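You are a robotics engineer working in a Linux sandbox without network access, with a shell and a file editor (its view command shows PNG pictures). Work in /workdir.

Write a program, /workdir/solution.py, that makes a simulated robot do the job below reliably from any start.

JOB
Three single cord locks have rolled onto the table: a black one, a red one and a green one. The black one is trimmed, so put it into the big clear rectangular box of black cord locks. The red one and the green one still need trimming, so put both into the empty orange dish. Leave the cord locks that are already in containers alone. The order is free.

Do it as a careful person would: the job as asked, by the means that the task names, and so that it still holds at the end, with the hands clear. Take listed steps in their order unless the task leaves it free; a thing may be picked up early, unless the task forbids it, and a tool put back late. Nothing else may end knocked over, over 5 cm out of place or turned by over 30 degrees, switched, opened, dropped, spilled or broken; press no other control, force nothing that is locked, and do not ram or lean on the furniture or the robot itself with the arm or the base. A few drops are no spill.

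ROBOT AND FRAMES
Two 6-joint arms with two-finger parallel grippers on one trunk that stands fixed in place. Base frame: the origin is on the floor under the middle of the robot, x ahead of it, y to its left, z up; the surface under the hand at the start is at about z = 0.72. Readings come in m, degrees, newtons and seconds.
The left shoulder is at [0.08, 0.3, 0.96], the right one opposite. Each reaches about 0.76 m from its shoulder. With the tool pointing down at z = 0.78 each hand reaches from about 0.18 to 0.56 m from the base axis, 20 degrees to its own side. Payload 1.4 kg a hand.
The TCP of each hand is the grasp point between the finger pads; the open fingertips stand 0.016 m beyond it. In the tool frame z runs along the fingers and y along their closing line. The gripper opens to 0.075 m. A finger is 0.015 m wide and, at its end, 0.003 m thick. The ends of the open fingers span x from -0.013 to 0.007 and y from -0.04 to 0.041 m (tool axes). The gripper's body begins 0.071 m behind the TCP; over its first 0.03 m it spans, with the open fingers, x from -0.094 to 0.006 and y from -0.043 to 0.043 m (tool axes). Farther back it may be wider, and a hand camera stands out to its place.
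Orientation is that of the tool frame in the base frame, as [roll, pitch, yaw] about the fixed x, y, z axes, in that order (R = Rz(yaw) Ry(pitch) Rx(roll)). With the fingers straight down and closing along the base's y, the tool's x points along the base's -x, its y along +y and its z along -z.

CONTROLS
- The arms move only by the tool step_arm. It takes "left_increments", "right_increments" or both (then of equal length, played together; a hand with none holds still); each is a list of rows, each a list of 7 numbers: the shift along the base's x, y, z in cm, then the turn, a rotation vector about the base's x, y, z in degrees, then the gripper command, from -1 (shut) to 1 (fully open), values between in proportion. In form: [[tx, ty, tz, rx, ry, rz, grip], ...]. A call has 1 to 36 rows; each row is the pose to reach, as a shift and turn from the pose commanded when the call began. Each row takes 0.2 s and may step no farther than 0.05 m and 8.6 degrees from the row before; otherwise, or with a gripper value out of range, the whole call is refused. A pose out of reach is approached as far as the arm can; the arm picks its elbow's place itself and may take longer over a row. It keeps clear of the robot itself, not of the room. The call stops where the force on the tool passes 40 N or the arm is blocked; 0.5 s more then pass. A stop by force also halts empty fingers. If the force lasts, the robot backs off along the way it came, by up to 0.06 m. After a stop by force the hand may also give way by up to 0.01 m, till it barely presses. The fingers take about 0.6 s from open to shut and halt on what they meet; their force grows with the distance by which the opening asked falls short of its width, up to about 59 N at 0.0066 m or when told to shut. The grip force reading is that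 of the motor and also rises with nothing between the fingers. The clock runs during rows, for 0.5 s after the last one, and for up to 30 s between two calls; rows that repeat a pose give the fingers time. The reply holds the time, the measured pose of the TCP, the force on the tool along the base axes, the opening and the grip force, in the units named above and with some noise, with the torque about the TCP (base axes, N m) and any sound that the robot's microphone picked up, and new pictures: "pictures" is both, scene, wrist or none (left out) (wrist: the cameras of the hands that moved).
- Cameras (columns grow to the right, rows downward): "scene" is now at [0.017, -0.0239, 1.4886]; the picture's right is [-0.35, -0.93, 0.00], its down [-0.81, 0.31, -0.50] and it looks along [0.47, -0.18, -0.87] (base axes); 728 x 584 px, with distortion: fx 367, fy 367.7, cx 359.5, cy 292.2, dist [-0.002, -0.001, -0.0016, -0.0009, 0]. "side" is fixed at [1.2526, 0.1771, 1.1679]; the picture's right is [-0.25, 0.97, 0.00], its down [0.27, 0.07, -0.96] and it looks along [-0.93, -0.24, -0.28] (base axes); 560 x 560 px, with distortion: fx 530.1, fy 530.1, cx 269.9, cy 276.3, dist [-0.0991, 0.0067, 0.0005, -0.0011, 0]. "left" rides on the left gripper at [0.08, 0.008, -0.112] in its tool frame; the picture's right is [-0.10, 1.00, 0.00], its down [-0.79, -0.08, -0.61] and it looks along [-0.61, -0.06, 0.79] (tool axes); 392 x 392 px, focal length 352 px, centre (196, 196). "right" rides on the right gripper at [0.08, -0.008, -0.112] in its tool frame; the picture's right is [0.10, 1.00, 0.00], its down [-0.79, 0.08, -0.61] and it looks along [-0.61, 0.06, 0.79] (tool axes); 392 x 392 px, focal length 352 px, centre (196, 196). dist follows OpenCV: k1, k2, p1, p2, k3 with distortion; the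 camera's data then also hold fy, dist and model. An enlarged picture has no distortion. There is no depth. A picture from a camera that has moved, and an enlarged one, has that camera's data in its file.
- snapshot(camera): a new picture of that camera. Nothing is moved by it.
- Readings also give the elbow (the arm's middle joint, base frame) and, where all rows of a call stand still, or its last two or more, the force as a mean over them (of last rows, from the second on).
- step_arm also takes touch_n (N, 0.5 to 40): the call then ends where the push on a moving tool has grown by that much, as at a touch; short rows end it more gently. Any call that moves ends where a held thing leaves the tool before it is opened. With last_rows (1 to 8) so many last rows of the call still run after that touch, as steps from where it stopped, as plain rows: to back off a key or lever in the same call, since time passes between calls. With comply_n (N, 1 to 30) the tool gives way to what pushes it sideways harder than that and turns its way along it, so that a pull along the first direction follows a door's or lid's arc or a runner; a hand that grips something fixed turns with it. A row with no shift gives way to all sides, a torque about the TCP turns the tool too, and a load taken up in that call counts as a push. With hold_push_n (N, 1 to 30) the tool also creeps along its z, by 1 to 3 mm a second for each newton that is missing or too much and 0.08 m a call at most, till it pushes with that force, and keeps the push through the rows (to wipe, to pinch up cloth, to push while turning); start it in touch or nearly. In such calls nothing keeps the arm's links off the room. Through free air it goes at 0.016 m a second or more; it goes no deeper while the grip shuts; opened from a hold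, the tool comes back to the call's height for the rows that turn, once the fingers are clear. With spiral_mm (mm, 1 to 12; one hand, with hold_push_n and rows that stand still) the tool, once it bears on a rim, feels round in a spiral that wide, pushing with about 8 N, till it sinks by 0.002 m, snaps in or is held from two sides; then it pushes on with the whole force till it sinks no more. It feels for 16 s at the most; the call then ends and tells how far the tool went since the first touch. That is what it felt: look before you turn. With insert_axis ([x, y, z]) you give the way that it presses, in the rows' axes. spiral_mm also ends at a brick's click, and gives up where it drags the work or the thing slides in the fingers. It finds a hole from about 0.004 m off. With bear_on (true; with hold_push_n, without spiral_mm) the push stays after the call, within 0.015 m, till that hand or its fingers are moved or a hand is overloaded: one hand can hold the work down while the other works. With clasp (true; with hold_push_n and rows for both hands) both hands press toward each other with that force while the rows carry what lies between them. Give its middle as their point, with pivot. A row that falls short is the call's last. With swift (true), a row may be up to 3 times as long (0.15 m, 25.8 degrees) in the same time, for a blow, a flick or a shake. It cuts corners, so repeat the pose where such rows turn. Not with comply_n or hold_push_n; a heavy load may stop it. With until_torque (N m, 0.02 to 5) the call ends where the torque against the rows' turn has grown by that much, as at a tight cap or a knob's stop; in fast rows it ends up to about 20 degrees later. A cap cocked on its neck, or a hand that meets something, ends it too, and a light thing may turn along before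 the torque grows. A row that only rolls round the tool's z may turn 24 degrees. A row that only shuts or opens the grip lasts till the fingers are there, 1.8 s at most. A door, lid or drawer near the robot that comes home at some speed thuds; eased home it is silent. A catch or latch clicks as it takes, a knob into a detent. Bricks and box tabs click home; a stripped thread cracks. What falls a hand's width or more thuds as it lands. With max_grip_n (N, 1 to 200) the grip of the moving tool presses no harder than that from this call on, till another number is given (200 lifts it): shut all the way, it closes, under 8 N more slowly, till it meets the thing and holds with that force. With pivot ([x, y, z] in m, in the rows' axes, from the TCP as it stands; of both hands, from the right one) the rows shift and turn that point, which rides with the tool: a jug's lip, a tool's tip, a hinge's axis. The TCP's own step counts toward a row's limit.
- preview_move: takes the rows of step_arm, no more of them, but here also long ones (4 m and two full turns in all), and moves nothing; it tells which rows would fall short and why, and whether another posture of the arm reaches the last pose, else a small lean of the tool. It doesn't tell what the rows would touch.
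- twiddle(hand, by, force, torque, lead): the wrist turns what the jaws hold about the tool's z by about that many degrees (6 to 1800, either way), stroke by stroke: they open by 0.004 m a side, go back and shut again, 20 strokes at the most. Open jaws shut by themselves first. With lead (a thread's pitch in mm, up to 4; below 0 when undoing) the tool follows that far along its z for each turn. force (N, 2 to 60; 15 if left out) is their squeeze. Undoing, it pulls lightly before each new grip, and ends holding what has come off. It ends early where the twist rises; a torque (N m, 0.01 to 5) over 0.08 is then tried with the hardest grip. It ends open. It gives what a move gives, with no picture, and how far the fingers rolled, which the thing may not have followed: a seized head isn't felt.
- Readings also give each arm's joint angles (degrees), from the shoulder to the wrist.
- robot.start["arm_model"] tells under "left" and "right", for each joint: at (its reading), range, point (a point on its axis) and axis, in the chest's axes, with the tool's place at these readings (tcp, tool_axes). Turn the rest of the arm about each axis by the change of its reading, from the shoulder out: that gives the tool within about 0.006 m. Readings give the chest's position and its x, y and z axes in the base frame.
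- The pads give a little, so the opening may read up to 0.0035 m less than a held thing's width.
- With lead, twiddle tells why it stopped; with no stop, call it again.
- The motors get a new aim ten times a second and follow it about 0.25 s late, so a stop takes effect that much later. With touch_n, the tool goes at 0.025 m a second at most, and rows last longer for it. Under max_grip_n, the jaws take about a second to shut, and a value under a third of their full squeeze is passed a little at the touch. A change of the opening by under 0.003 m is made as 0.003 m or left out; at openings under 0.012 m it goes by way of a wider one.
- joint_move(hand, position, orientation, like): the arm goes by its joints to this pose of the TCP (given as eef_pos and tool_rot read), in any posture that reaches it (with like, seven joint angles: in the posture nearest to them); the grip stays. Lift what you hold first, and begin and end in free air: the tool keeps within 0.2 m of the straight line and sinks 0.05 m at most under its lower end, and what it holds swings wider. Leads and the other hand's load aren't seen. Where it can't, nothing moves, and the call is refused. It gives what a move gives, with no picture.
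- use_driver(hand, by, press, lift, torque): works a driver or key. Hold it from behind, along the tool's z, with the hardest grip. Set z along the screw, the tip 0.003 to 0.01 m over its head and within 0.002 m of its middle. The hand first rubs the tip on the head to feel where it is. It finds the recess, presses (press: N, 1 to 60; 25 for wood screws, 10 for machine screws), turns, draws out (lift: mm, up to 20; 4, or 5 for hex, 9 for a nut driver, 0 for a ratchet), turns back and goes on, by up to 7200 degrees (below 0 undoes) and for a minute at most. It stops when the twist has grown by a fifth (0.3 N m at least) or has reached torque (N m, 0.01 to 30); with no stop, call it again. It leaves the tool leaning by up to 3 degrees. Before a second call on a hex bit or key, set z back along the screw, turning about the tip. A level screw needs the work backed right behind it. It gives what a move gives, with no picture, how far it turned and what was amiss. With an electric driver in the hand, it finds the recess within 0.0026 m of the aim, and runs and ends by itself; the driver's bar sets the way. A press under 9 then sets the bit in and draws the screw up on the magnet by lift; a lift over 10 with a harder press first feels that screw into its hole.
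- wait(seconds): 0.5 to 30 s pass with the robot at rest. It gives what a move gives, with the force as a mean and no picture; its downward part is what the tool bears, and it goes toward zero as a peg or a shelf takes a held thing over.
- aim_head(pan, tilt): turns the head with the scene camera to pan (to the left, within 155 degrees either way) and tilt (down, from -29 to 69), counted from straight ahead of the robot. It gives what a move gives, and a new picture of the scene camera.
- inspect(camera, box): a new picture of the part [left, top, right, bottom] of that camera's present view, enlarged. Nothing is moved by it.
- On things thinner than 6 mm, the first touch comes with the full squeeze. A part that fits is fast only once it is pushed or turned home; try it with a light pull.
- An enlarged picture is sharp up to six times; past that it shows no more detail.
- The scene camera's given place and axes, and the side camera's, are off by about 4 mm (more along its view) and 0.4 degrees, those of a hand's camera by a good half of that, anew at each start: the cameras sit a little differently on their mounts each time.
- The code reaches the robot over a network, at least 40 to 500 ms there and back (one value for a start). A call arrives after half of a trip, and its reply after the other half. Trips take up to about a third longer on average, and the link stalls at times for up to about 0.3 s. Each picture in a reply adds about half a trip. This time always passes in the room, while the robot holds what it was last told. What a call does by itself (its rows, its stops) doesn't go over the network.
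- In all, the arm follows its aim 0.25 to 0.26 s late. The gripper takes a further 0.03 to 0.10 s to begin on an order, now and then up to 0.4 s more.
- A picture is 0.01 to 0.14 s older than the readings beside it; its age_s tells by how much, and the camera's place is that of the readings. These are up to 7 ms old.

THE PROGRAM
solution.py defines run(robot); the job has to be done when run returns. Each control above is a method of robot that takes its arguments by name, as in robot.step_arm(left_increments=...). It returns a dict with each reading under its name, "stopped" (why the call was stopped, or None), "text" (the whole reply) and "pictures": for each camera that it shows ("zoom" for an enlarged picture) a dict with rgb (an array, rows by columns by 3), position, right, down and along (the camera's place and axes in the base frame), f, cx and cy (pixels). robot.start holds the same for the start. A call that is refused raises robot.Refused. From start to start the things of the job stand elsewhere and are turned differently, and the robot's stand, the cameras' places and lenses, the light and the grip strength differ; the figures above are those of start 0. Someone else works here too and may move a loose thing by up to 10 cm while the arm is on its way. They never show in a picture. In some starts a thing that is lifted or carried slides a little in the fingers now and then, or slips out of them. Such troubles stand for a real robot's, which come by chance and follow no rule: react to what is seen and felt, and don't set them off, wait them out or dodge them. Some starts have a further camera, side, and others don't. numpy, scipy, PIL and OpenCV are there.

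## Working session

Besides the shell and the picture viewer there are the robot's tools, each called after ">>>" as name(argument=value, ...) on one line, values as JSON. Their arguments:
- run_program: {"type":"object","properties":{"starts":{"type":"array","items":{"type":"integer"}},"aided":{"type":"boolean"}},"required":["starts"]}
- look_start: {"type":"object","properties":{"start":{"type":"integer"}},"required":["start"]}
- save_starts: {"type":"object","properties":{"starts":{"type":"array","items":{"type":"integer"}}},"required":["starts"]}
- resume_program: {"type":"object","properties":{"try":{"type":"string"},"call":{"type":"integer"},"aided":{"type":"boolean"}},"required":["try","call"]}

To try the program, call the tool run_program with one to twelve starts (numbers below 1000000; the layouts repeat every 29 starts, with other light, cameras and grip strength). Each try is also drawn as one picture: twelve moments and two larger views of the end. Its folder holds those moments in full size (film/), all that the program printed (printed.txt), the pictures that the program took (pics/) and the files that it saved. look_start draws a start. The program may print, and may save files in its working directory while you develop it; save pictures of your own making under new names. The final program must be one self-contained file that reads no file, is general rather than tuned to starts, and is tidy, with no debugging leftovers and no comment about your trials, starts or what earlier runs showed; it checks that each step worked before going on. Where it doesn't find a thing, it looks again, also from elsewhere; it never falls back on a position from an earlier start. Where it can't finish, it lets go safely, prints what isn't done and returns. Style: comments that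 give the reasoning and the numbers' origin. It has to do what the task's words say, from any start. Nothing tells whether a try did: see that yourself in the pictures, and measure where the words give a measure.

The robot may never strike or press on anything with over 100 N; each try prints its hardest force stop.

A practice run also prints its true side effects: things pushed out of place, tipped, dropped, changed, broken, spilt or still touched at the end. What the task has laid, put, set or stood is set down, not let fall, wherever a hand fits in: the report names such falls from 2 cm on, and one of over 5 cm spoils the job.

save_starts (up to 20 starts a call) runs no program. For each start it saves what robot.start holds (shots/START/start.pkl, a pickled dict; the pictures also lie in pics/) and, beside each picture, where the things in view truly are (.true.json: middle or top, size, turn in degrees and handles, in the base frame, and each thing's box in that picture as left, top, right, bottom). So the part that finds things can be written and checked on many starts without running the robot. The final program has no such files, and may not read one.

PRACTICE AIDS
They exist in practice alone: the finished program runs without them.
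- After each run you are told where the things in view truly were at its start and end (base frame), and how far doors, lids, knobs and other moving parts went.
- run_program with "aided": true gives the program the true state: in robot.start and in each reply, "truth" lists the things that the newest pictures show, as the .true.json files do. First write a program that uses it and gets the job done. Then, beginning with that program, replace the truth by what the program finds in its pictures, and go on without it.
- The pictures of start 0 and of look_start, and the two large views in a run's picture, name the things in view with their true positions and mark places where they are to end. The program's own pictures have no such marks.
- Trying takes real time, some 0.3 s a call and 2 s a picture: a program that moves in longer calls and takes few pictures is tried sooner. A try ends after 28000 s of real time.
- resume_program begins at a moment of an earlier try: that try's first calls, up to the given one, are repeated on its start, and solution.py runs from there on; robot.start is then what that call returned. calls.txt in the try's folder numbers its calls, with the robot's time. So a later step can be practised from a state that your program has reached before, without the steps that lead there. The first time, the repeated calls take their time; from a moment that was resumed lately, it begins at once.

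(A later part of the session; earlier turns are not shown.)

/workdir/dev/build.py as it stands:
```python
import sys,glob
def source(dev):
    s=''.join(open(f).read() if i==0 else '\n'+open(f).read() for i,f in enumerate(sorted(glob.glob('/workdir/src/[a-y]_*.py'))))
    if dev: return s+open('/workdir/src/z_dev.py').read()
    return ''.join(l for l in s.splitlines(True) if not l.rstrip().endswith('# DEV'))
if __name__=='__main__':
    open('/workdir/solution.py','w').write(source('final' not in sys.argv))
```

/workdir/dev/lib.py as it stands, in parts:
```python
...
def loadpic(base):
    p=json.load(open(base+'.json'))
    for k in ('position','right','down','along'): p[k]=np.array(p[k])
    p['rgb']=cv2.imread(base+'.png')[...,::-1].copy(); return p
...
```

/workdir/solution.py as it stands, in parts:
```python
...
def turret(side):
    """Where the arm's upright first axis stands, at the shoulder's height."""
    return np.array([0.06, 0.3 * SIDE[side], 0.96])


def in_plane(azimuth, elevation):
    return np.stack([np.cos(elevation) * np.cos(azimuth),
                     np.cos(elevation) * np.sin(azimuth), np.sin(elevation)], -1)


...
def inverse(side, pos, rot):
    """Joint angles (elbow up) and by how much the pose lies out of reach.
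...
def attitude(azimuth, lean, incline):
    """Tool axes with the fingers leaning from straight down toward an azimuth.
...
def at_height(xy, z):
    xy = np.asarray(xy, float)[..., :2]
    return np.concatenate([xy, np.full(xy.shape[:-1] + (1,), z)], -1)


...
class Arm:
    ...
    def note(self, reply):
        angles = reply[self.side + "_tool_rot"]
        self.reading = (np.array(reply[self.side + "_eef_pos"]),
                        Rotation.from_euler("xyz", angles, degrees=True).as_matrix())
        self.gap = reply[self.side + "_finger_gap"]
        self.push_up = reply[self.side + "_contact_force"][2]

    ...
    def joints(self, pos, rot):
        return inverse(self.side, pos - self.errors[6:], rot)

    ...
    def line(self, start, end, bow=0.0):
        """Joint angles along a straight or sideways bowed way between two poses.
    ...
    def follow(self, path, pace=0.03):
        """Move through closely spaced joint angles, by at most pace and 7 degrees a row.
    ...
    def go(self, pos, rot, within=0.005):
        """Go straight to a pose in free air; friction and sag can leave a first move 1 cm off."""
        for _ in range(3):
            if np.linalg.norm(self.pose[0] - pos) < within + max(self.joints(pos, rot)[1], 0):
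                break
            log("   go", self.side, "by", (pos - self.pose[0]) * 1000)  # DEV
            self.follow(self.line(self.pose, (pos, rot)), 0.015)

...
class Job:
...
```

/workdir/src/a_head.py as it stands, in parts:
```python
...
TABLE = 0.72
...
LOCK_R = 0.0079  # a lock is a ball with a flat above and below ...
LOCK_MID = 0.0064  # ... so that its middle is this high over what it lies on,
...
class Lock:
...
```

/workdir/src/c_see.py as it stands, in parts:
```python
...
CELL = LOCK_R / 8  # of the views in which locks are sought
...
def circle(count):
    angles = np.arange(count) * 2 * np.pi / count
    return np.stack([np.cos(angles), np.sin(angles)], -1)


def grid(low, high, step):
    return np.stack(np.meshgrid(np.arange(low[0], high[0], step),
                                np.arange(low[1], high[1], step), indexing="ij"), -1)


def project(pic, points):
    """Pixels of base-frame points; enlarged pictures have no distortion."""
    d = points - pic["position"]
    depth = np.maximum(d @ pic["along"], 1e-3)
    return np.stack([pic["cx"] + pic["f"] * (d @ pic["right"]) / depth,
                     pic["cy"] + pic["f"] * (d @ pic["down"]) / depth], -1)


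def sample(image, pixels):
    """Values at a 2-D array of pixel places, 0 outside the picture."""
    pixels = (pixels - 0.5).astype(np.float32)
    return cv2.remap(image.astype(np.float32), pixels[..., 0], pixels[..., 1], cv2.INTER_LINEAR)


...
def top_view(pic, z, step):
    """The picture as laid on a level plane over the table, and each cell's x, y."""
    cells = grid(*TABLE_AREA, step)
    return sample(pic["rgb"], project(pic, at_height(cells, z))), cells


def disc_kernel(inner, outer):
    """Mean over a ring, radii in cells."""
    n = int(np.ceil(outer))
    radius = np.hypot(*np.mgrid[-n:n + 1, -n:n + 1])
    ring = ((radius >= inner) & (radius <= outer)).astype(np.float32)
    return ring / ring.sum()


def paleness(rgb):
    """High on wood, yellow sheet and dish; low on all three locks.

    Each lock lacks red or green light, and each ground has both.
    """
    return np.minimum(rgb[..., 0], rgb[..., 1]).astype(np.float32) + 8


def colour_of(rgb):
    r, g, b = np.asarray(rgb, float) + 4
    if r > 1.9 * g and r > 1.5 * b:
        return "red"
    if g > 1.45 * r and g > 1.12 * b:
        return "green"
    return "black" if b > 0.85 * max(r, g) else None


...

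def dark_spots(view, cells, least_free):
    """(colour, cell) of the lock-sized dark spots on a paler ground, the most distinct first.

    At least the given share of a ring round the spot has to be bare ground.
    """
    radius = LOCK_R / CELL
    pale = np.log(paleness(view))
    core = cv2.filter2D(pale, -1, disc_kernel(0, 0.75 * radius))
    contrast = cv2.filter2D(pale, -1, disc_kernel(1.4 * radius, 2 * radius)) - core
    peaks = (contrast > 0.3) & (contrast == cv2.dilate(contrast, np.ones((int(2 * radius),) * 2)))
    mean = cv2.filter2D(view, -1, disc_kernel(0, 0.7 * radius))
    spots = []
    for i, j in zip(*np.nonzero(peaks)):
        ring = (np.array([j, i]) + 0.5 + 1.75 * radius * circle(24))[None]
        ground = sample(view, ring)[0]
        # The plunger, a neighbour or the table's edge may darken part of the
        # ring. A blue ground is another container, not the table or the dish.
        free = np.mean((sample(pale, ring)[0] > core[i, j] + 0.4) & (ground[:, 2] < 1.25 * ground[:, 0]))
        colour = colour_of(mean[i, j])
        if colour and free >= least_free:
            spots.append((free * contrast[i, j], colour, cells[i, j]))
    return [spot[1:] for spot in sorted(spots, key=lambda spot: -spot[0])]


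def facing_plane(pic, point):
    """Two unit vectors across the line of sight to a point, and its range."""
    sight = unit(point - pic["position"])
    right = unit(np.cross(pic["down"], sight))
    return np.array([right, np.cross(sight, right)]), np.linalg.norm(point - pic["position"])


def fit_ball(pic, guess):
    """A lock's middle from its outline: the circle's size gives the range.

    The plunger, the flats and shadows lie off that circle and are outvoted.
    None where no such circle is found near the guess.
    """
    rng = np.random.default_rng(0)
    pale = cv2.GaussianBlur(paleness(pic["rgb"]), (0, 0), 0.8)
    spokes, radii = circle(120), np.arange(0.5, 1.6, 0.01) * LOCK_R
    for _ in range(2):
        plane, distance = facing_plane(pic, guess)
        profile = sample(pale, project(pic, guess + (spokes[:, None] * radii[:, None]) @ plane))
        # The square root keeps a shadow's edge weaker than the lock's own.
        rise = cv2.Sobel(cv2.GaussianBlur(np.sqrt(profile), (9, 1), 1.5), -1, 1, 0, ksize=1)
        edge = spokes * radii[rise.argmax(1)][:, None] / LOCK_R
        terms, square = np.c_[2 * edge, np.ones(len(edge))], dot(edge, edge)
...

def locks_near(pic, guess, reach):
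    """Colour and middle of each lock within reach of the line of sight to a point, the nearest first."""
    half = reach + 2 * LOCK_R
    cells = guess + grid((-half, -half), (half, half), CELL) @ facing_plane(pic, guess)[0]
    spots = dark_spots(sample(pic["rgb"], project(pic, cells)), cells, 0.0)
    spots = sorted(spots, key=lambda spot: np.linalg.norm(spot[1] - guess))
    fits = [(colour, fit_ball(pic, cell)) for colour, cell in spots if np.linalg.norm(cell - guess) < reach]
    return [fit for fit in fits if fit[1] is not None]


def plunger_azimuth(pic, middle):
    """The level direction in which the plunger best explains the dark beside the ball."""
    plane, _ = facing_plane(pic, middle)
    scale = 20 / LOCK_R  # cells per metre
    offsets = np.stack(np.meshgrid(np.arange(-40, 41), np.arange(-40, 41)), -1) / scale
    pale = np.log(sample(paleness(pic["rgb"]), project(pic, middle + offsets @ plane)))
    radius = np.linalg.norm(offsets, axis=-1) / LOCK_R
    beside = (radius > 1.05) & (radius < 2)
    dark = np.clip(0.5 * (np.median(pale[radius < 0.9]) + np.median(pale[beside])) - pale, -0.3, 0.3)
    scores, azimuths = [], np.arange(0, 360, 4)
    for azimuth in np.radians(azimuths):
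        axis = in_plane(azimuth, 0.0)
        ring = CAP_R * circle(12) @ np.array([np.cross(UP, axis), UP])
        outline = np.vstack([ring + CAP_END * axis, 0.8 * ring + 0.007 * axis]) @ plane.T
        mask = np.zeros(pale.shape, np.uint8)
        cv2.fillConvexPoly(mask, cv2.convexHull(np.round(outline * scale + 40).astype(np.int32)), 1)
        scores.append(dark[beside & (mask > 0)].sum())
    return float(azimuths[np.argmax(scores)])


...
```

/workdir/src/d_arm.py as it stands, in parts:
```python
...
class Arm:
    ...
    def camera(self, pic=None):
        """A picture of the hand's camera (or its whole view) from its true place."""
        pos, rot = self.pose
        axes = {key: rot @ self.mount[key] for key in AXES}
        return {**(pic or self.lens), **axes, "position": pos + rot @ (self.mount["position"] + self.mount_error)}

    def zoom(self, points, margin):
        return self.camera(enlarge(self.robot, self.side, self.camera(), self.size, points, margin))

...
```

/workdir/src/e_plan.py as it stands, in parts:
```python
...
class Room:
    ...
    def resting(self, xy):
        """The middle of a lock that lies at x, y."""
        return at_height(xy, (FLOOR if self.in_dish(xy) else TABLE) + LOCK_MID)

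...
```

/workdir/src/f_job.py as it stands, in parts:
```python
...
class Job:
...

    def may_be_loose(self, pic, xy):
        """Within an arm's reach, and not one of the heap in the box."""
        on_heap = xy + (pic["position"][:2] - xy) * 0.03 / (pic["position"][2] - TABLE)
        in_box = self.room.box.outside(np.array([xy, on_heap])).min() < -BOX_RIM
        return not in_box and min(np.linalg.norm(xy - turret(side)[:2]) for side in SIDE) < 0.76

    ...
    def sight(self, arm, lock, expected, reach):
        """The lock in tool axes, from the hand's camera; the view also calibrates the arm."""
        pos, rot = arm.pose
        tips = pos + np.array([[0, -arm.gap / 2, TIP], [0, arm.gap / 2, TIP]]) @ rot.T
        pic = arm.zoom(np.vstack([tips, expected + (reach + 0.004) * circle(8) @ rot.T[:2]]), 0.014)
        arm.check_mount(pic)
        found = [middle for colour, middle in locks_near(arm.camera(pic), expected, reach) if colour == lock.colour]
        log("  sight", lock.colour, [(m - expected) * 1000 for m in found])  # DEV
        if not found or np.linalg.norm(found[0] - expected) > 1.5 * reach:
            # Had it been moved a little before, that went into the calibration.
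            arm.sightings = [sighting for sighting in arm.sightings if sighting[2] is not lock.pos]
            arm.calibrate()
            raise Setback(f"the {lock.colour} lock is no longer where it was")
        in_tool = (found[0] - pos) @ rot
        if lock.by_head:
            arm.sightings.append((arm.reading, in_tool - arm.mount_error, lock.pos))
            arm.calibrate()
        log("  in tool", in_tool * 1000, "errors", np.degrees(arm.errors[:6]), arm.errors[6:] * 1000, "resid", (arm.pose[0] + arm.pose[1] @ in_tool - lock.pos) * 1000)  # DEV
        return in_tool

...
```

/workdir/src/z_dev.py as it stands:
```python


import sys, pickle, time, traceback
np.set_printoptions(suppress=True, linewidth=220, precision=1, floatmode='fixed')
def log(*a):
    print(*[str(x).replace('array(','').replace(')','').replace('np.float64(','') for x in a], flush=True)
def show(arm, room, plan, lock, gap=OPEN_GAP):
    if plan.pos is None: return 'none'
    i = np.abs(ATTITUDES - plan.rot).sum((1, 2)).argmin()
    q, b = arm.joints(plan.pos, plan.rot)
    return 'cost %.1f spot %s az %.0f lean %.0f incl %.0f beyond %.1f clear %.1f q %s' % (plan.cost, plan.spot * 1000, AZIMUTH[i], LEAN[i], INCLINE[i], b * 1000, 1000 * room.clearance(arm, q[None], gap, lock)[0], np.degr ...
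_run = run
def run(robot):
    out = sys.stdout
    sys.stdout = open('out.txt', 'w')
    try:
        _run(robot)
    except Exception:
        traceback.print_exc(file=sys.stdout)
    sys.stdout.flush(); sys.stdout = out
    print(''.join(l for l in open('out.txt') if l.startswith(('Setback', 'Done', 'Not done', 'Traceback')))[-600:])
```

View /workdir/dev/a.png

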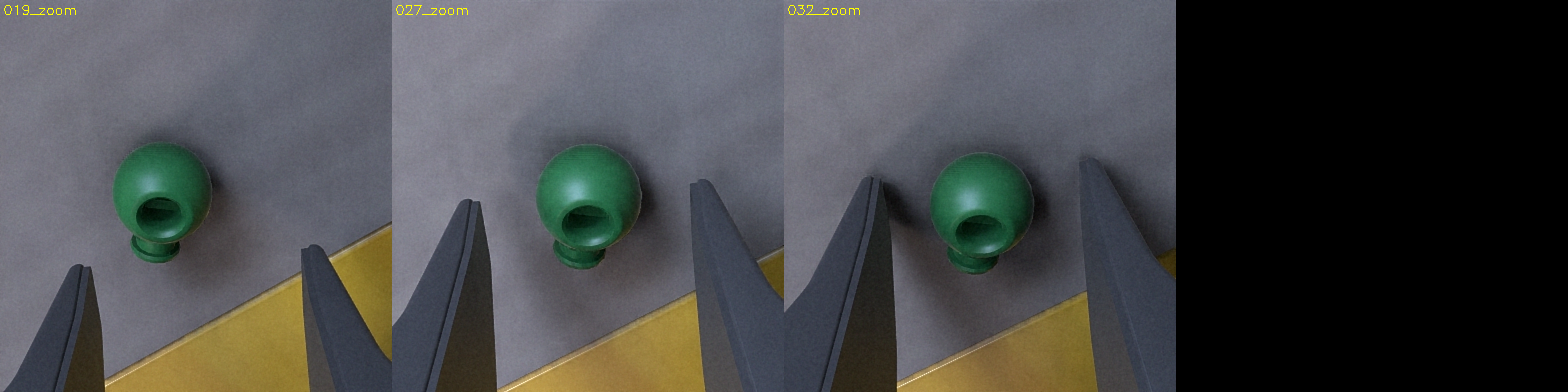

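```bash
cd /workdir && python3 - <<'E'
s=open('src/c_see.py').read()
a=s.index('def paleness'); b=s.index('def colour_of')
s=s[:a]+'''def paleness(rgb, colour=None):
    """High on wood, yellow sheet and dish, low on a lock of that colour or of any.

    Each lock lacks red or green light, and each ground has both. Where the
    colour is known, their ratio does better: a shadow leaves it alone.
    """
    r, g = (rgb[..., i].astype(np.float32) + 8 for i in (0, 1))
    return {"red": g / r, "green": r / g, "black": r, None: np.minimum(r, g)}[colour]


'''+s[b:]
a=s.index('def dark_spots'); b=s.index('def facing_plane')
s=s[:a]+'''def dark_spots(view, colour=None):
    """Row, column, contrast and colour of each lock-sized dark spot in a view of CELL-sized cells."""
    radius = LOCK_R / CELL
    pale = np.log(paleness(view, colour))
    contrast = cv2.filter2D(pale, -1, disc_kernel(1.4 * radius, 2 * radius))
    contrast -= cv2.filter2D(pale, -1, disc_kernel(0, 0.75 * radius))
    peaks = (contrast > 0.25) & (contrast == cv2.dilate(contrast, np.ones((int(2 * radius),) * 2)))
    mean = cv2.filter2D(view, -1, disc_kernel(0, 0.7 * radius))
    return [(i, j, contrast[i, j], colour_of(mean[i, j])) for i, j in zip(*np.nonzero(peaks))]


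def loose_spots(pic):
    """Colour and x, y of what may be single locks on the table, the most distinct first."""
    view, cells = top_view(pic, TABLE + LOCK_MID, CELL)
    spots = []
    for i, j, contrast, colour in dark_spots(view):
        core, ground = (sample(view, (np.array([j, i]) + 0.5 + share * LOCK_R / CELL * circle(24))[None])[0]
                        for share in (0.5, 1.75))
        # The plunger, a neighbour or the table's edge may darken part of the
        # ground round it. A blue ground is another container, not the table or the dish.
        bare = np.mean((paleness(ground) > 1.4 * paleness(core).mean()) & (ground[:, 2] < 1.3 * ground[:, 0]))
        if colour and bare > 0.55:
            spots.append((bare * contrast, colour, cells[i, j]))
    return [spot[1:] for spot in sorted(spots, key=lambda spot: -spot[0])]


'''+s[b:]
s=s.replace("def fit_ball(pic, guess):","def fit_ball(pic, guess, colour):").replace('''cv2.GaussianBlur(paleness(pic["rgb"]), (0, 0), 0.8)''','''cv2.GaussianBlur(paleness(pic["rgb"], colour), (0, 0), 0.8)''')
a=s.index('def locks_near'); b=s.index('def plunger_azimuth')
s=s[:a]+'''def find_lock(pic, guess, reach, colour):
    """The middle of the lock of that colour nearest to the line of sight to a point, or None."""
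    half = reach + 2 * LOCK_R
    cells = guess + grid((-half, -half), (half, half), CELL) @ facing_plane(pic, guess)[0]
    spots = [cells[i, j] for i, j, _, seen in dark_spots(sample(pic["rgb"], project(pic, cells)), colour)
             if seen == colour and np.linalg.norm(cells[i, j] - guess) < reach]
    for spot in sorted(spots, key=lambda spot: np.linalg.norm(spot - guess)):
        middle = fit_ball(pic, spot, colour)
        if middle is not None:
            return middle
    return None


'''+s[b:]
s=s.replace("def plunger_azimuth(pic, middle):","def plunger_azimuth(pic, middle, colour):").replace('''np.log(sample(paleness(pic["rgb"]), project(pic, middle + offsets @ plane)))''','''np.log(paleness(sample(pic["rgb"], project(pic, middle + offsets @ plane)), colour))''')
open('src/c_see.py','w').write(s)

s=open('src/f_job.py').read()
a=s.index('        spots = dark_spots'); b=s.index('    def may_be_loose')
s=s[:a]+'''        spots = [(colour, xy) for colour, xy in loose_spots(pic) if self.may_be_loose(pic, xy)]
        log("  spots", [(c, xy * 1000) for c, xy in spots])  # DEV
        for colour in sorted(wanted - {lock.colour for lock in room.locks}):
            for xy in [xy for seen, xy in spots if seen == colour][:4]:
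                guess = room.resting(xy)
                close = zoom(guess[None], 0.05)
                middle = find_lock(close, guess, LOCK_R, colour)
                if middle is None:
                    continue
                # Its size tells whether it lies at the table's height.
                sight = middle - close["position"]
                scale = (guess[2] - close["position"][2]) / sight[2]
                log("  close", colour, scale)  # DEV
                if abs(scale - 1) < 0.13:
                    pos = close["position"] + scale * sight
                    room.locks.append(Lock(colour, pos, plunger_azimuth(close, middle, colour), by_head))
                    break

'''+s[b:]
s=s.replace('''        found = [middle for colour, middle in locks_near(arm.camera(pic), expected, reach) if colour == lock.colour]
        log("  sight", lock.colour, [(m - expected) * 1000 for m in found])  # DEV
        if not found or np.linalg.norm(found[0] - expected) > 1.5 * reach:''','''        found = find_lock(arm.camera(pic), expected, reach, lock.colour)
        log("  sight", lock.colour, None if found is None else (found - expected) * 1000)  # DEV
        if found is None or np.linalg.norm(found - expected) > 1.5 * reach:''').replace("(found[0] - pos) @ rot","(found - pos) @ rot")
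open('src/f_job.py','w').write(s)
s=open('src/z_dev.py').read()
s=s.replace("_run = run\n","_run = run\nROUNDS = 8\n")
s=s.replace("[-600:]","[-400:]")
open('src/z_dev.py','w').write(s)
E
cat > dev/t_z.py <<'E'
import sys,pickle,json,time
sys.path.insert(0,'/workdir/dev')
from build import source
from lib import loadpic
exec(source(True))
D=pickle.load(open('runs/007_start16/log.pkl','rb'))
L=[t for t in D['start']['truth'] if t['name']=='cord lock']
for z,t,c in zip(D['scene'],L,('black','red','green')):
    X=np.array(t['centre']); b=find_lock(z,X,.02,c); print(c,np.linalg.norm(b-z['position'])/np.linalg.norm(X-z['position']),plunger_azimuth(z,b,c),t['yaw']%360)
X=np.array(L[1]['centre'])
for r,z,f in D['views']:
    b=find_lock(z,X,.02,'red'); print((b-X)*1000,plunger_azimuth(z,b,'red'))
for n in (19,27,32):
    z=loadpic(f'runs/011_start5/pics/{n:03d}_zoom'); X=np.array([.518,.092,.726]); b=find_lock(z,X,.02,'green'); print(b*1000,plunger_azimuth(z,b,'green'))
E
python3 dev/t_z.py; python3 dev/build.py
cat > dev/lg.sh <<'E'
#!/bin/bash
# compact log
grep -v "   step\|spots\|close\|   go \|mount\|  sight [a-z]* \[" $1/out.txt | sed -e 's/ q \[.*//' -e 's/errors \[/e[/' -e 's/  */ /g' | cut -c1-${2:-170}
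E
chmod +x dev/lg.sh
```

```text
black 1.037694234402913 248.0 251.0
red 1.0296319749973881 240.0 240.0
green 1.0388430479940058 96.0 94.0
[-0.5 -0.7 -0.3] 236.0
[-0.3 -1.7 -0.2] 236.0
[-0.2 -0.4  0.6] 232.0
[-0.0 -1.3 -0.1] 220.0
[522.9  81.1 720.1] 316.0
[521.8  81.3 720.8] 316.0
[521.7  80.7 720.6] 316.0
```

>>> run_program(starts=[5], aided=true)

```text
start 5: the program ran to its end; ended at 493 s after 310 calls; force stops 0; side effects: box tipped; spilled 7 ml or g; box was pushed out of place; dish was pushed out of place; something was spilt; picture: runs/012_start5/film.png
truly, at the start (base frame, m): cord lock middle [0.587, 0.103, 0.726], turned 122.0 degrees; storage box middle [0.693, -0.192, 0.788], turned -174.0 degrees; cord lock middle [0.571, 0.031, 0.726], turned 97.0 degrees; plastic dish middle [0.351, -0.039, 0.739], turned -138.0 degrees; cord lock middle [0.518, 0.092, 0.726], turned -45.0 degrees; kitchen scale tare button middle [0.509, -0.57, 0.739], slid to -0.0 (shut 0.0, open 0.002); kitchen scale middle [0.595, -0.515, 0.729], turned -90.0 degrees; red cord lock plunger middle [0.57, 0.038, 0.726], slid to -0.0 (shut 0.0, open 0.003); power lead middle [0.451, 0.361, 0.547]; record key middle [0.512, 0.367, 0.561], slid to -0.0 (shut 0.0, open 0.001); power bank plug middle [0.377, 0.406, 0.548], turned 136.0 degrees; recorder plug middle [0.543, 0.34, 0.55], turned 156.0 degrees; carrying loop middle [0.44, 0.4, 0.535]; recorder fan middle [0.54, 0.384, 0.553], turned to 0.0 degrees (shut 0.0, open 360.0); data recorder middle [0.548, 0.383, 0.54], turned 156.0 degrees; power bank middle [0.424, 0.471, 0.54], turned 136.0 degrees
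truly, at the end (base frame, m): cord lock middle [0.491, 0.015, 0.726], turned -150.0 degrees; storage box middle [0.682, -0.09, 0.848], turned -150.0 degrees; cord lock middle [0.254, -0.096, 0.732], turned -15.0 degrees; plastic dish middle [0.235, -0.08, 0.739], turned -140.0 degrees; cord lock middle [0.213, -0.086, 0.732], turned -18.0 degrees; kitchen scale tare button middle [0.509, -0.57, 0.739], slid to -0.0 (shut 0.0, open 0.002); kitchen scale middle [0.595, -0.515, 0.729], turned -90.0 degrees; sanding block middle [0.55, -0.665, 0.735], turned -178.0 degrees; rubber stamp middle [0.525, -0.745, 0.759], turned -180.0 degrees; power bank plug middle [0.377, 0.406, 0.548], turned 136.0 degrees; power bank middle [0.424, 0.471, 0.54], turned 136.0 degrees; power lead middle [0.451, 0.361, 0.547]; carrying loop middle [0.44, 0.4, 0.535]; record key middle [0.512, 0.367, 0.561], slid to -0.0 (shut 0.0, open 0.001); recorder fan middle [0.54, 0.384, 0.553], turned to 0.0 degrees (shut 0.0, open 360.0); red cord lock plunger middle [0.261, -0.097, 0.729], slid to -0.0 (shut 0.0, open 0.003)
truly, parts that move: kitchen scale tare button slides from 0 (shut) to 2 (open) mm: -0 at the start, -0 to -0 on the way, -0 at the end; red cord lock plunger slides from 0 (shut) to 3 (open) mm: -0 at the start, -0 to -0 on the way, -0 at the end; record key slides from 0 (shut) to 1 (open) mm: -0 at the start, -0 to -0 on the way, -0 at the end; recorder fan turns from 0 (shut) to 360 (open) degrees: 0 at the start, 0 to 0 on the way, 0 at the end; power bank key slides from 0 (shut) to 1 (open) mm: -0 at the start, -0 to -0 on the way, -0 at the end; green cord lock plunger slides from 0 (shut) to 3 (open) mm: -0 at the start, -0 to -0 on the way, -0 at the end; black cord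 lock plunger slides from 0 (shut) to 3 (open) mm: -0 at the start, -0 to -0 on the way, -0 at the end
ht arm stopped: stopped in row 8 (right hand): the arm was blocked (hand on something outside); the commanded pose is now the measured one
Setback: no room or reach to grasp the red lock
Setback: no room or reach to grasp the red lock
Setback: no lock is both seen and within reach
Setback: no lock is both seen and within reach
Not done: the black and the green cord lock could not be put in place.
```

```bash
cd /workdir && dev/lg.sh runs/012_start5 | head -60
```

```text
survey dish [344.0 -40.0] box [ 687.0 -189.0] 6.5 [('black', [581.5, 103.8, 726.4], 124.0, ('green', [512.0, 92.7, 726.4], 316.0, ('red', [565.4, 31.4, 726.4], 96.0] {'gr
options green [(1.3, 'left', 'to_dish', (3.3, 'right', 'to_dish']
 grasp left cost 0.0 spot [512.0 92.7 726.4] az -30 lean 5 incl 0 beyond -12.0 clear 29.3
 in tool [-16.7 -1.0 87.5] e[-0.1 -0.4 -0.9 1.3 -0.2 -0.1] [-11.2 8.4 11.4] resid [ 0.2 -0.2 -0.5]
 now dish [0.0 0.0] box [0.0 0.0]
 grasp left cost 0.1 spot [512.0 92.7 726.4] az -30 lean 10 incl 0 beyond -23.7 clear 31.9
 in tool [-1.6 -4.8 33.3] e[-0.0 -0.4 -0.9 -0.4 -1.7 0.2] [ 1.7 10.9 8.2] resid [-0.9 -1.0 1.5]
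 in tool [-0.3 0.8 19.6] e[-0.0 -0.4 -0.9 -1.2 -1.7 0.2] [5.5 8.6 6.8] resid [-0.5 0.3 0.5]
 in tool [ 2.7 0.1 11.4] e[-0.1 -0.4 -0.8 -1.9 -1.6 0.3] [7.8 7.5 5.8] resid [-0.8 0.3 0.2]
 in tool [ 2.6 0.2 10.6] e[-0.1 -0.4 -0.6 -2.6 -1.6 0.3] [10.1 6.4 4.4] resid [-1.4 0.5 0.7]
 in tool [ 0.5 0.4 11.4] e[-0.1 -0.3 -0.4 -2.9 -1.7 0.3] [10.6 6.3 3.5] resid [-1.1 0.3 -0.0]
 now dish [0.0 0.0] box [1.0 0.0]
 dish cost 1.2 spot [328.4 -24.4 730.4] az -45 lean 10 incl 0 beyond -114.5 clear 19.5
 now dish [-2.0 0.0] box [1.0 0.0]
 down by [-0.3 0.7 0.7]
survey dish [340.0 -44.0] box [ 687.0 -189.0] 6.5 [('black', [581.5, 103.8, 726.4], 124.0, ('green', [328.4, -37.0, 730.4], 300.0, ('red', [565.4, 31.4, 726.4], 96.0] {'r
options black [(2.5, 'left', 'to_table', (4.7, 'right', 'to_box', (inf, 'left', 'to_box']
 grasp left cost 0.3 spot [581.5 103.8 726.4] az -38 lean 20 incl 0 beyond -27.5 clear 39.5
 in tool [ 0.3 -4.0 86.3] e[ 0.2 -0.1 0.6 -2.4 -0.9 0.4] [-0.2 6.0 -2.4] resid [ 1.1 -2.3 -2.1]
 now dish [0.0 0.0] box [0.0 0.0]
 grasp left cost 0.2 spot [581.5 103.8 726.4] az -38 lean 20 incl 0 beyond -17.2 clear 39.5
 in tool [-0.0 -2.3 36.7] e[ 0.4 -0.2 0.7 -2.4 -0.8 0.4] [-1.1 4.2 -2.2] resid [-1.2 -1.4 0.5]
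 in tool [-1.4 0.1 21.2] e[ 0.7 -0.2 0.5 -2.4 -1.0 0.4] [-0.7 2.6 -1.3] resid [-1.0 -1.0 0.9]
 in tool [ 0.8 0.1 11.5] e[ 1.0 -0.3 0.5 -2.4 -1.3 0.4] [-0.7 1.1 -0.6] resid [-0.5 -1.1 0.7]
 now dish [0.0 0.0] box [0.0 0.0]
 relay cost 1.4 spot [500.0 25.0 726.4] az 38 lean 20 incl 0 beyond -28.6 clear 28.9
 down by [ 1.3 -1.2 0.8]
survey dish [340.0 -44.0] box [ 687.0 -189.0] 6.5 [('black', [497.7, 21.3, 726.4], 200.0, ('green', [328.4, -36.9, 730.4], 300.0, ('red', [565.4, 31.4, 726.4], 96.0] {'re
options black [(1.0, 'right', 'to_box', (1.6, 'left', 'to_table', (inf, 'left', 'to_box']
 grasp right cost 0.1 spot [497.7 21.3 726.4] az 30 lean 15 incl 0 beyond -10.9 clear 29.8
 in tool [ -1.3 -12.0 91.6] e[ 0.2 -0.2 -0.3 3.2 0.5 0.1] [-21.7 -2.8 8.1] resid [ 0.2 -0.0 -0.4]
 now dish [0.0 0.0] box [17.0 12.0]
 grasp right cost 0.8 spot [497.7 21.3 726.4] az 30 lean 20 incl 0 beyond -16.5 clear 22.2
 in tool [-1.5 1.6 35.8] e[ 0.2 -0.3 -0.2 2.9 1.1 0.1] [-18.5 -4.2 6.9] resid [-0.5 0.5 1.3]
 in tool [-3.1 1.5 22.6] e[ 0.2 -0.4 -0.2 3.4 1.4 0.0] [-20.1 -6.8 6.8] resid [0.6 1.4 0.6]
 in tool [-0.3 0.7 12.3] e[ 0.1 -0.6 -0.0 4.0 1.7 0.0] [-22.2 -9.5 6.6] resid [0.7 1.3 0.9]
 now dish [0.0 0.0] box [-8.0 3.0]
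 box cost 5.6 spot [ 688.9 -163.6 742.4] az 75 lean 30 incl -28 beyond -9.7 clear 9.5
 now dish [0.0 0.0] box [-18.0 -12.0]
 box cost 1.2 spot [ 669.3 -177.7 730.4] az 90 lean 10 incl -28 beyond -6.9 clear 20.0
 now dish [0.0 0.0] box [1.0 0.0]
 down by [17.9 12.6 25.9]
Setback: the right arm stopped: stopped in row 8 (right hand): the arm was blocked (hand on something outside); the commanded pose is now the measured one
survey dish [340.0 -44.0] box [ 811.0 -110.0] 84.5 [('black', [675.1, 115.1, 726.4], 8.0, ('green', [328.5, -36.9, 730.4], 300.0, ('red', [565.2, 31.9, 726.4], 96.0] {'re
options red [(1.9, 'left', 'to_dish', (3.7, 'right', 'to_dish']
 grasp left cost 0.6 spot [565.2 31.9 726.4] az -68 lean 25 incl 0 beyond -11.9 clear 45.0
 in tool [-2.6 -2.1 83.1] e[ 1.1 -0.2 0.5 -2.2 -1.2 0.3] [-2.3 0.2 -1.1] resid [-0.3 -0.9 -0.8]
 now dish [0.0 0.0] box [-78.0 116.0]
 grasp left none
Setback: no room or reach to grasp the red lock
survey dish [340.0 -44.0] box [ 811.0 -111.0] 84.5 [('black', [675.1, 115.1, 726.4], 8.0, ('green', [328.4, -36.9, 730.4], 300.0, ('red', [565.2, 31.9, 726.4], 96.0] {'re
options red [(1.9, 'left', 'to_dish', (3.7, 'right', 'to_dish']
 grasp left cost 0.6 spot [565.2 31.9 726.4] az -68 lean 25 incl 0 beyond -10.8 clear 45.2
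 in tool [-6.0 0.3 79.3] e[ 1.2 -0.2 0.6 -2.2 -1.1 0.1] [-3.2 -0.5 -1.2] resid [-0.5 -0.9 -0.5]
 now dish [0.0 0.0] box [-113.0 101.0]
 grasp left none
Setback: no room or reach to grasp the red lock
survey dish [340.0 -44.0] box [794.0 -77.0] -72.5 [('black', [675.1, 115.1, 726.4], 8.0, ('green', [328.4, -36.9, 730.4], 300.0, ('red', [565.2, 31.9, 726.4], 96.0] {'red
options red [(4.8, 'left', 'to_dish', (7.5, 'right', 'to_dish']
 grasp left cost 3.0 spot [565.2 31.9 726.4] az 90 lean -30 incl 0 beyond -17.5 clear 16.5
```

```bash
cd /workdir && awk '/ box cost 1.2/{f=1} f{print} /^Setback/{if(f) exit}' runs/012_start5/out.txt | cut -c1-190; awk '/^Setback/{n++} n==1{print; if(++k>3) exit}' runs/012_start5/out.txt | cut -c1-200;  grep -n " dish cost" -A22 runs/012_start5/out.txt | head -24 | cut -c1-120
```

```text
 box cost 1.2 spot [ 669.3 -177.7  730.4] az 90 lean 10 incl -28 beyond -6.9 clear 20.0 q [ 15.0   9.0 -21.0 -49.0   3.0 -77.0]
   step right 4 [ 662.9 -183.4  895.4] gap 0.0145 10.2 F [2.5, 0.1, 0.0] 
  now dish [0.0 0.0] box [1.0 0.0]
   go right by [  10.1    2.8 -116.2]
   step right 8 [ 666.1 -186.4  850.3] gap 0.0145 10.0 F [-2.2, -0.4, -0.6] stopped in row 8 (right hand: the arm was blocked (hand on something outside; the commanded pose is now the measur
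   step right 19 [586.8 -90.5 913.3] gap 0.0142 9.9 F [4.6, 2.6, -1.6] 
   go right by [ -81.4  107.0 -149.5]
   step right 14 [545.2  27.6 818.5] gap 0.0148 8.8 F [-8.2, -6.3, 5.1] 
   go right by [-36.3 -12.2 -55.6]
   step right 5 [483.0  21.3 737.3] gap 0.0145 9.6 F [6.6, 8.9, 3.1] 
   go right by [26.3 -5.8 29.0]
   step right 3 [485.3   4.1 738.1] gap 0.0145 10.0 F [-4.9, -0.6, -1.1] 
   step right 1 [500.1   8.3 752.5] gap 0.0145 10.3 F [-1.3, 1.0, 1.7] 
   step right 1 [496.9   6.4 739.9] gap 0.0145 10.1 F [-6.2, -3.8, -0.3] 
   step right 1 [494.3   6.4 733.0] gap 0.0145 9.6 F [-4.5, 0.7, 1.3] 
   step right 1 [488.8   3.3 714.9] gap 0.0145 9.4 F [5.3, 4.2, -4.8] 
   step right 1 [521.1  22.3 754.3] gap 0.0145 10.0 F [-0.5, 1.2, 1.6] 
   step right 1 [508.9  14.0 740.3] gap 0.0145 10.4 F [-3.6, -0.7, 1.3] 
   step right 1 [510.5  15.6 758.6] gap 0.0145 9.4 F [-10.0, -7.1, 7.7] 
   step right 1 [503.3  10.3 744.5] gap 0.0145 9.8 F [-10.3, -7.6, 3.8] 
   step right 1 [499.7  10.4 722.8] gap 0.0145 9.3 F [-2.5, -1.3, 2.0] 
   step right 1 [507.6  16.3 723.8] gap 0.0145 10.0 F [0.8, 2.1, -1.6] 
   step right 1 [521.2  25.6 747.4] gap 0.0145 9.9 F [-1.8, -0.6, 5.3] 
   step right 1 [520.8  25.4 745.0] gap 0.0145 9.5 F [2.7, 3.0, 2.3] 
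   step right 1 [521.2  25.2 747.7] gap 0.0145 9.9 F [1.8, 1.9, 3.9] 
   step right 1 [525.8  28.3 759.4] gap 0.0145 9.4 F [-1.4, -0.4, 7.5] 
  down by [17.9 12.6 25.9]
   step right 5 [501.0  16.7 735.4] gap 0.0302 0.0 F [-11.0, -6.1, 4.3] 
Setback: the right arm stopped: stopped in row 8 (right hand): the arm was blocked (hand on something outside); the commanded pose is now the measured one
Setback: the right arm stopped: stopped in row 8 (right hand): the arm was blocked (hand on something outside); the commanded pose is now the measured one
   step right 17 [ 354.2 -460.8  901.7] gap 0.0304 0.0 F [-5.6, 3.7, -1.5] 
  spots [('black', [677.7, 115.2], ('black', [734.0, 101.4], ('red', [567.1,  32.3], ('black', [484.1,  14.5], ('red', [708.3, 305.8], ('red', [580.9, 335.4], ('red', [675.7, 484.5], ('red', [608.6, 3
  close black 0.9340372254558402
70: dish cost 1.2 spot [328.4 -24.4 730.4] az -45 lean 10 incl 0 beyond -114.5 clear 19.5 q [-52.0  41.0 -78.0 -43.0   1
71-   step left 13 [318.0 -34.5 790.4] gap 0.0145 10.1 F [-1.0, 3.8, 1.8] 
72-   go left by [12.5 -4.6  1.2]
73-   step left 1 [328.3 -39.1 788.2] gap 0.0145 9.5 F [-0.2, 0.7, 1.6] 
74-  now dish [-2.0  0.0] box [1.0 0.0]
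75-   step left 1 [329.2 -38.7 787.5] gap 0.0145 9.7 F [-2.8, 1.9, 2.8] 
76-   step left 1 [329.9 -38.7 781.9] gap 0.0145 9.4 F [-1.6, 2.0, 0.9] 
77-   step left 1 [330.5 -38.9 777.7] gap 0.0145 10.1 F [-5.4, 2.9, 0.7] 
78-   step left 1 [332.5 -40.9 774.4] gap 0.0145 10.0 F [0.3, -2.0, 1.0] 
79-   step left 1 [331.9 -40.9 771.1] gap 0.0145 9.9 F [-1.4, 0.6, 2.7] 
80-   step left 1 [330.5 -38.7 767.3] gap 0.0145 9.5 F [-0.3, -1.2, 1.9] 
81-   step left 1 [330.9 -39.3 764.6] gap 0.0145 9.1 F [-1.6, 0.1, 1.3] 
82-   step left 1 [331.3 -39.5 759.3] gap 0.0145 9.7 F [-3.6, 1.6, 3.1] 
83-   step left 1 [330.8 -39.6 756.6] gap 0.0145 9.8 F [0.1, -0.8, 2.4] 
84-   step left 1 [330.3 -39.0 752.1] gap 0.0145 9.8 F [-0.9, 1.3, 2.3] 
85-   step left 1 [330.7 -38.6 747.9] gap 0.0145 10.2 F [-1.6, -0.5, 3.4] 
86-   step left 1 [330.2 -39.0 743.9] gap 0.0145 10.0 F [-0.9, 0.9, 1.9] 
87-   step left 1 [330.3 -39.0 743.5] gap 0.0145 8.9 F [-2.7, 4.6, 3.8] 
88-   step left 1 [330.5 -38.7 743.1] gap 0.0145 9.7 F [-3.9, 3.9, 6.4] 
89-  down by [-0.3  0.7  0.7]
90-   step left 5 [331.5 -40.0 743.1] gap 0.0304 0.1 F [-2.7, 3.6, 5.9] 
91-   step left 17 [349.2 462.4 904.8] gap 0.0304 0.1 F [-5.9, -3.7, -2.2] 
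92-  spots [('black', [580.9, 103.4], ('red', [567.1,  31.3], ('red', [708.3, 304.8], ('red', [693.5, 480.6], ('red', [6
--
```

View /workdir/runs/012_start5/film.png

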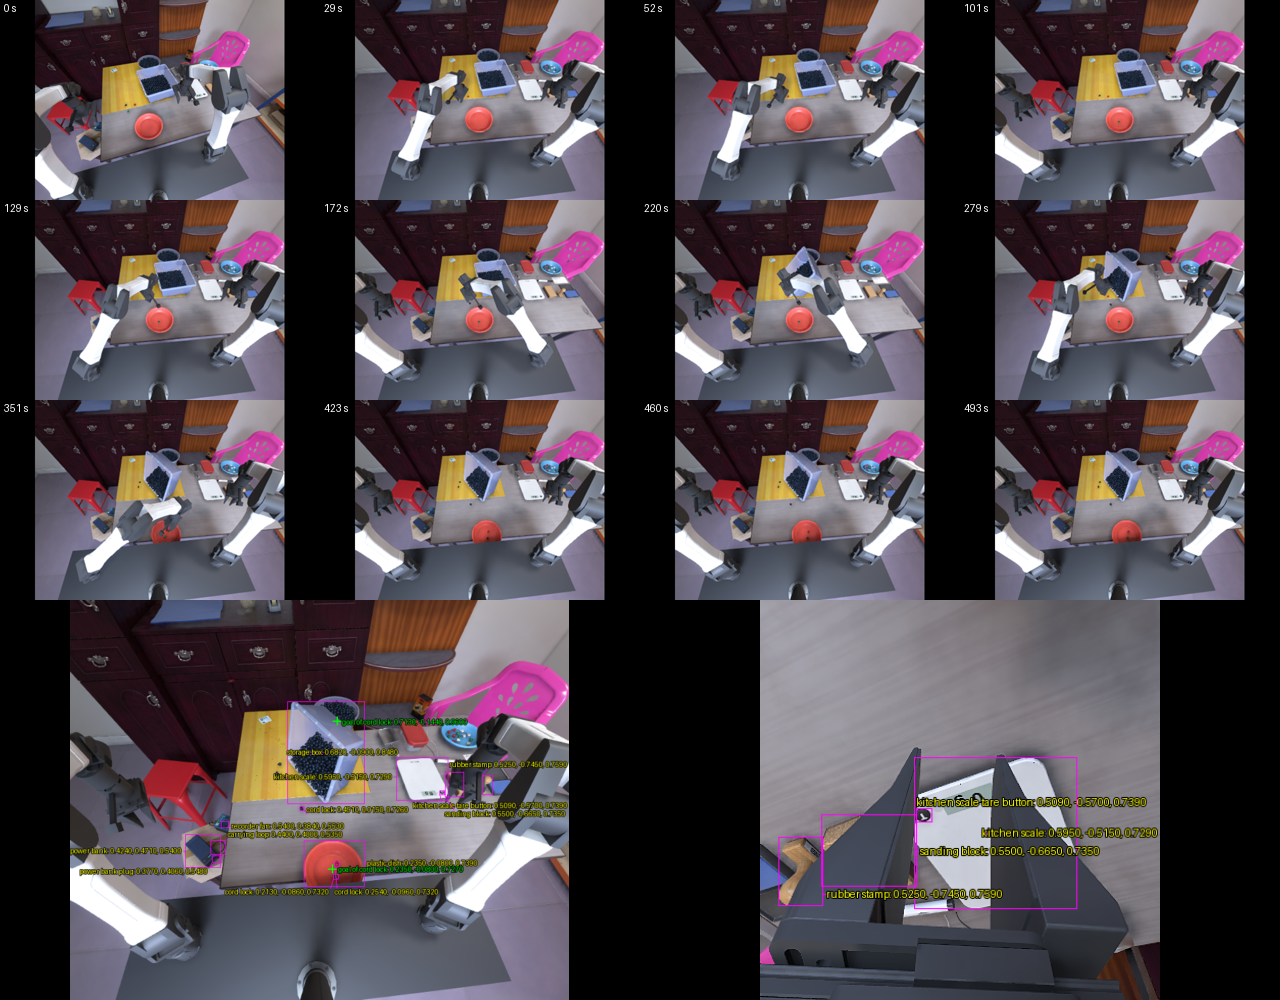

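```bash
cd /workdir && cat > dev/e5.py <<'E'
def _run(robot):
    global log
    job=Job(robot); real=log; log=lambda *a:None
    arm=job.arms[0]
    def D(pos,rot):
        return inverse('left',pos,rot)[1]*1000
    def st(rows):
        o=robot.step_arm(left_increments=[[float(v) for v in r]+[1.] for r in rows]); arm.note(o); j=o['left_joint angles']
        return '%.1f|%.1f%s'%(D(*arm.reading),j[3],'!' +o['stopped'][:60] if o['stopped'] else '')
    for lean,z in ((45,.80),(25,.92)):
        rot=attitude(20,lean,0)[0]; out=in_plane(np.radians(20),0.)
        pos=at_height(turret('left')+.5*out,z)
        for _ in range(3): pos=pos-out*(arm.joints(pos,rot)[1]+.012)
        arm.follow(arm.line(arm.pose,(pos,rot))); arm.go(pos,rot)
        real('out',*[st([[*(out*.3),0,0,0]]) for _ in range(10)])
        real(robot.preview_move(left_increments=[[*(out*k*-.5),0,0,0,1] for k in range(1,9)])['text'][:700])
        real('dn',*[st([[0,0,-.5,0,0,0],[0,0,-1,0,0,0]]) for _ in range(3)])
        real('in',*[st([[*(out*-.5),0,0,0]]) for _ in range(14)])
        real('in',*[st([[*(out*-2),0,0,0]]) for _ in range(3)])
        real(arm.reading[0]*1000)
E
python3 dev/build.py && cat dev/e5.py >> solution.py
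```

```text
(no output)
```

>>> run_program(starts=[5], aided=true)

```text
start 5: the program ran to its end; ended at 61 s after 66 calls; force stops 0; side effects: none; picture: runs/013_start5/film.png
truly, at the start (base frame, m): cord lock middle [0.587, 0.103, 0.726], turned 122.0 degrees; storage box middle [0.693, -0.192, 0.788], turned -174.0 degrees; cord lock middle [0.571, 0.031, 0.726], turned 97.0 degrees; plastic dish middle [0.351, -0.039, 0.739], turned -138.0 degrees; cord lock middle [0.518, 0.092, 0.726], turned -45.0 degrees; kitchen scale tare button middle [0.509, -0.57, 0.739], slid to -0.0 (shut 0.0, open 0.002); kitchen scale middle [0.595, -0.515, 0.729], turned -90.0 degrees; red cord lock plunger middle [0.57, 0.038, 0.726], slid to -0.0 (shut 0.0, open 0.003); power lead middle [0.451, 0.361, 0.547]; record key middle [0.512, 0.367, 0.561], slid to -0.0 (shut 0.0, open 0.001); power bank plug middle [0.377, 0.406, 0.548], turned 136.0 degrees; recorder plug middle [0.543, 0.34, 0.55], turned 156.0 degrees; carrying loop middle [0.44, 0.4, 0.535]; recorder fan middle [0.54, 0.384, 0.553], turned to 0.0 degrees (shut 0.0, open 360.0); data recorder middle [0.548, 0.383, 0.54], turned 156.0 degrees; power bank middle [0.424, 0.471, 0.54], turned 136.0 degrees
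truly, at the end (base frame, m): cord lock middle [0.587, 0.103, 0.726], turned 122.0 degrees; storage box middle [0.693, -0.192, 0.788], turned -174.0 degrees; cord lock middle [0.571, 0.031, 0.726], turned 97.0 degrees; plastic dish middle [0.351, -0.039, 0.739], turned -138.0 degrees; cord lock middle [0.518, 0.092, 0.726], turned -45.0 degrees; kitchen scale tare button middle [0.509, -0.57, 0.739], slid to -0.0 (shut 0.0, open 0.002); record key middle [0.512, 0.367, 0.561], slid to -0.0 (shut 0.0, open 0.001); kitchen scale middle [0.595, -0.515, 0.729], turned -90.0 degrees; recorder fan middle [0.54, 0.384, 0.553], turned to 0.0 degrees (shut 0.0, open 360.0); power bank middle [0.424, 0.471, 0.54], turned 136.0 degrees; power lead middle [0.451, 0.361, 0.547]; power bank plug middle [0.377, 0.406, 0.548], turned 136.0 degrees; carrying loop middle [0.44, 0.4, 0.535]; data recorder middle [0.548, 0.383, 0.54], turned 156.0 degrees; recorder plug middle [0.543, 0.34, 0.55], turned 156.0 degrees; camera lead middle [0.573, 0.454, 0.506]
truly, parts that move: kitchen scale tare button slides from 0 (shut) to 2 (open) mm: -0 at the start, -0 to -0 on the way, -0 at the end; red cord lock plunger slides from 0 (shut) to 3 (open) mm: -0 at the start, -0 to -0 on the way, -0 at the end; record key slides from 0 (shut) to 1 (open) mm: -0 at the start, -0 to -0 on the way, -0 at the end; recorder fan turns from 0 (shut) to 360 (open) degrees: 0 at the start, 0 to 0 on the way, 0 at the end
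```

```bash
cd /workdir && cat runs/013_start5/out.txt | cut -c1-700
```

```text
   mount left None
   mount right [-1.2  0.5  1.7]
out -8.2|36.3 -5.3|32.8 -3.0|29.0 1.1|19.4 1.2|19.2 1.6|15.8 1.5|16.0 1.4|16.0 1.4|16.1 1.3|16.1
every row is in reach
dn 1.4|12.8 1.4|15.8 0.3|21.6
in -3.9|30.4 -8.5|36.4 -13.7|42.0 -19.2|46.7 -24.3|50.4 -29.0|53.6 -33.8|56.3 -37.9|59.1 -43.4|61.9 -47.8|64.5 -53.1|67.1 -58.2|69.6 -64.0|72.1 -68.7|74.3
in -88.4|82.4 -108.0|89.9 -128.6|96.9
[565.6 484.0 755.9]
out -6.1|33.1 -3.1|29.2 -0.3|23.4 1.9|16.4 1.8|16.7 1.7|16.3 1.9|16.6 1.7|13.7 1.7|13.8 1.7|14.2
every row is in reach
dn 1.1|19.4 -2.8|28.6 -6.1|33.1
in -11.0|38.6 -15.6|43.0 -20.8|47.1 -25.5|50.4 -30.7|53.6 -35.9|56.7 -40.9|59.4 -45.2|61.8 -50.2|64.3 -55.4|66.6 -60.7|69.1 -65.6|71.1 -70.1|73.2 -74.4|75.0
in -95.6|83.0 -115.7|90.0 -136.3|96.5
[463.9 446.1 883.3]
```

```bash
cd /workdir && awk '$2>185 && $2<225' runs/012_start5/calls.txt | cut -c1-110 | head -30; cat > solution.py <<'E'
def run(robot):
    s=robot.start
    print(s['right_eef_pos'],s['right_joint angles'],s['stopped'])
    for d in (-1,-1,-1):
        o=robot.step_arm(right_increments=[[d*2,0,0,0,0,0,-1]]); print(o['right_eef_pos'],o['right_joint angles'],o['stopped'])
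    print(o['text'][:300])
E
```

```text
125 196.8 s step_arm
126 197.8 s step_arm
127 199.3 s step_arm
128 200.6 s step_arm
129 200.7 s inspect
130 207.7 s step_arm
131 207.8 s inspect
132 213.7 s step_arm
133 216.2 s step_arm
134 220.1 s step_arm
135 222.3 s step_arm
136 223.6 s step_arm
137 224.4 s step_arm
```

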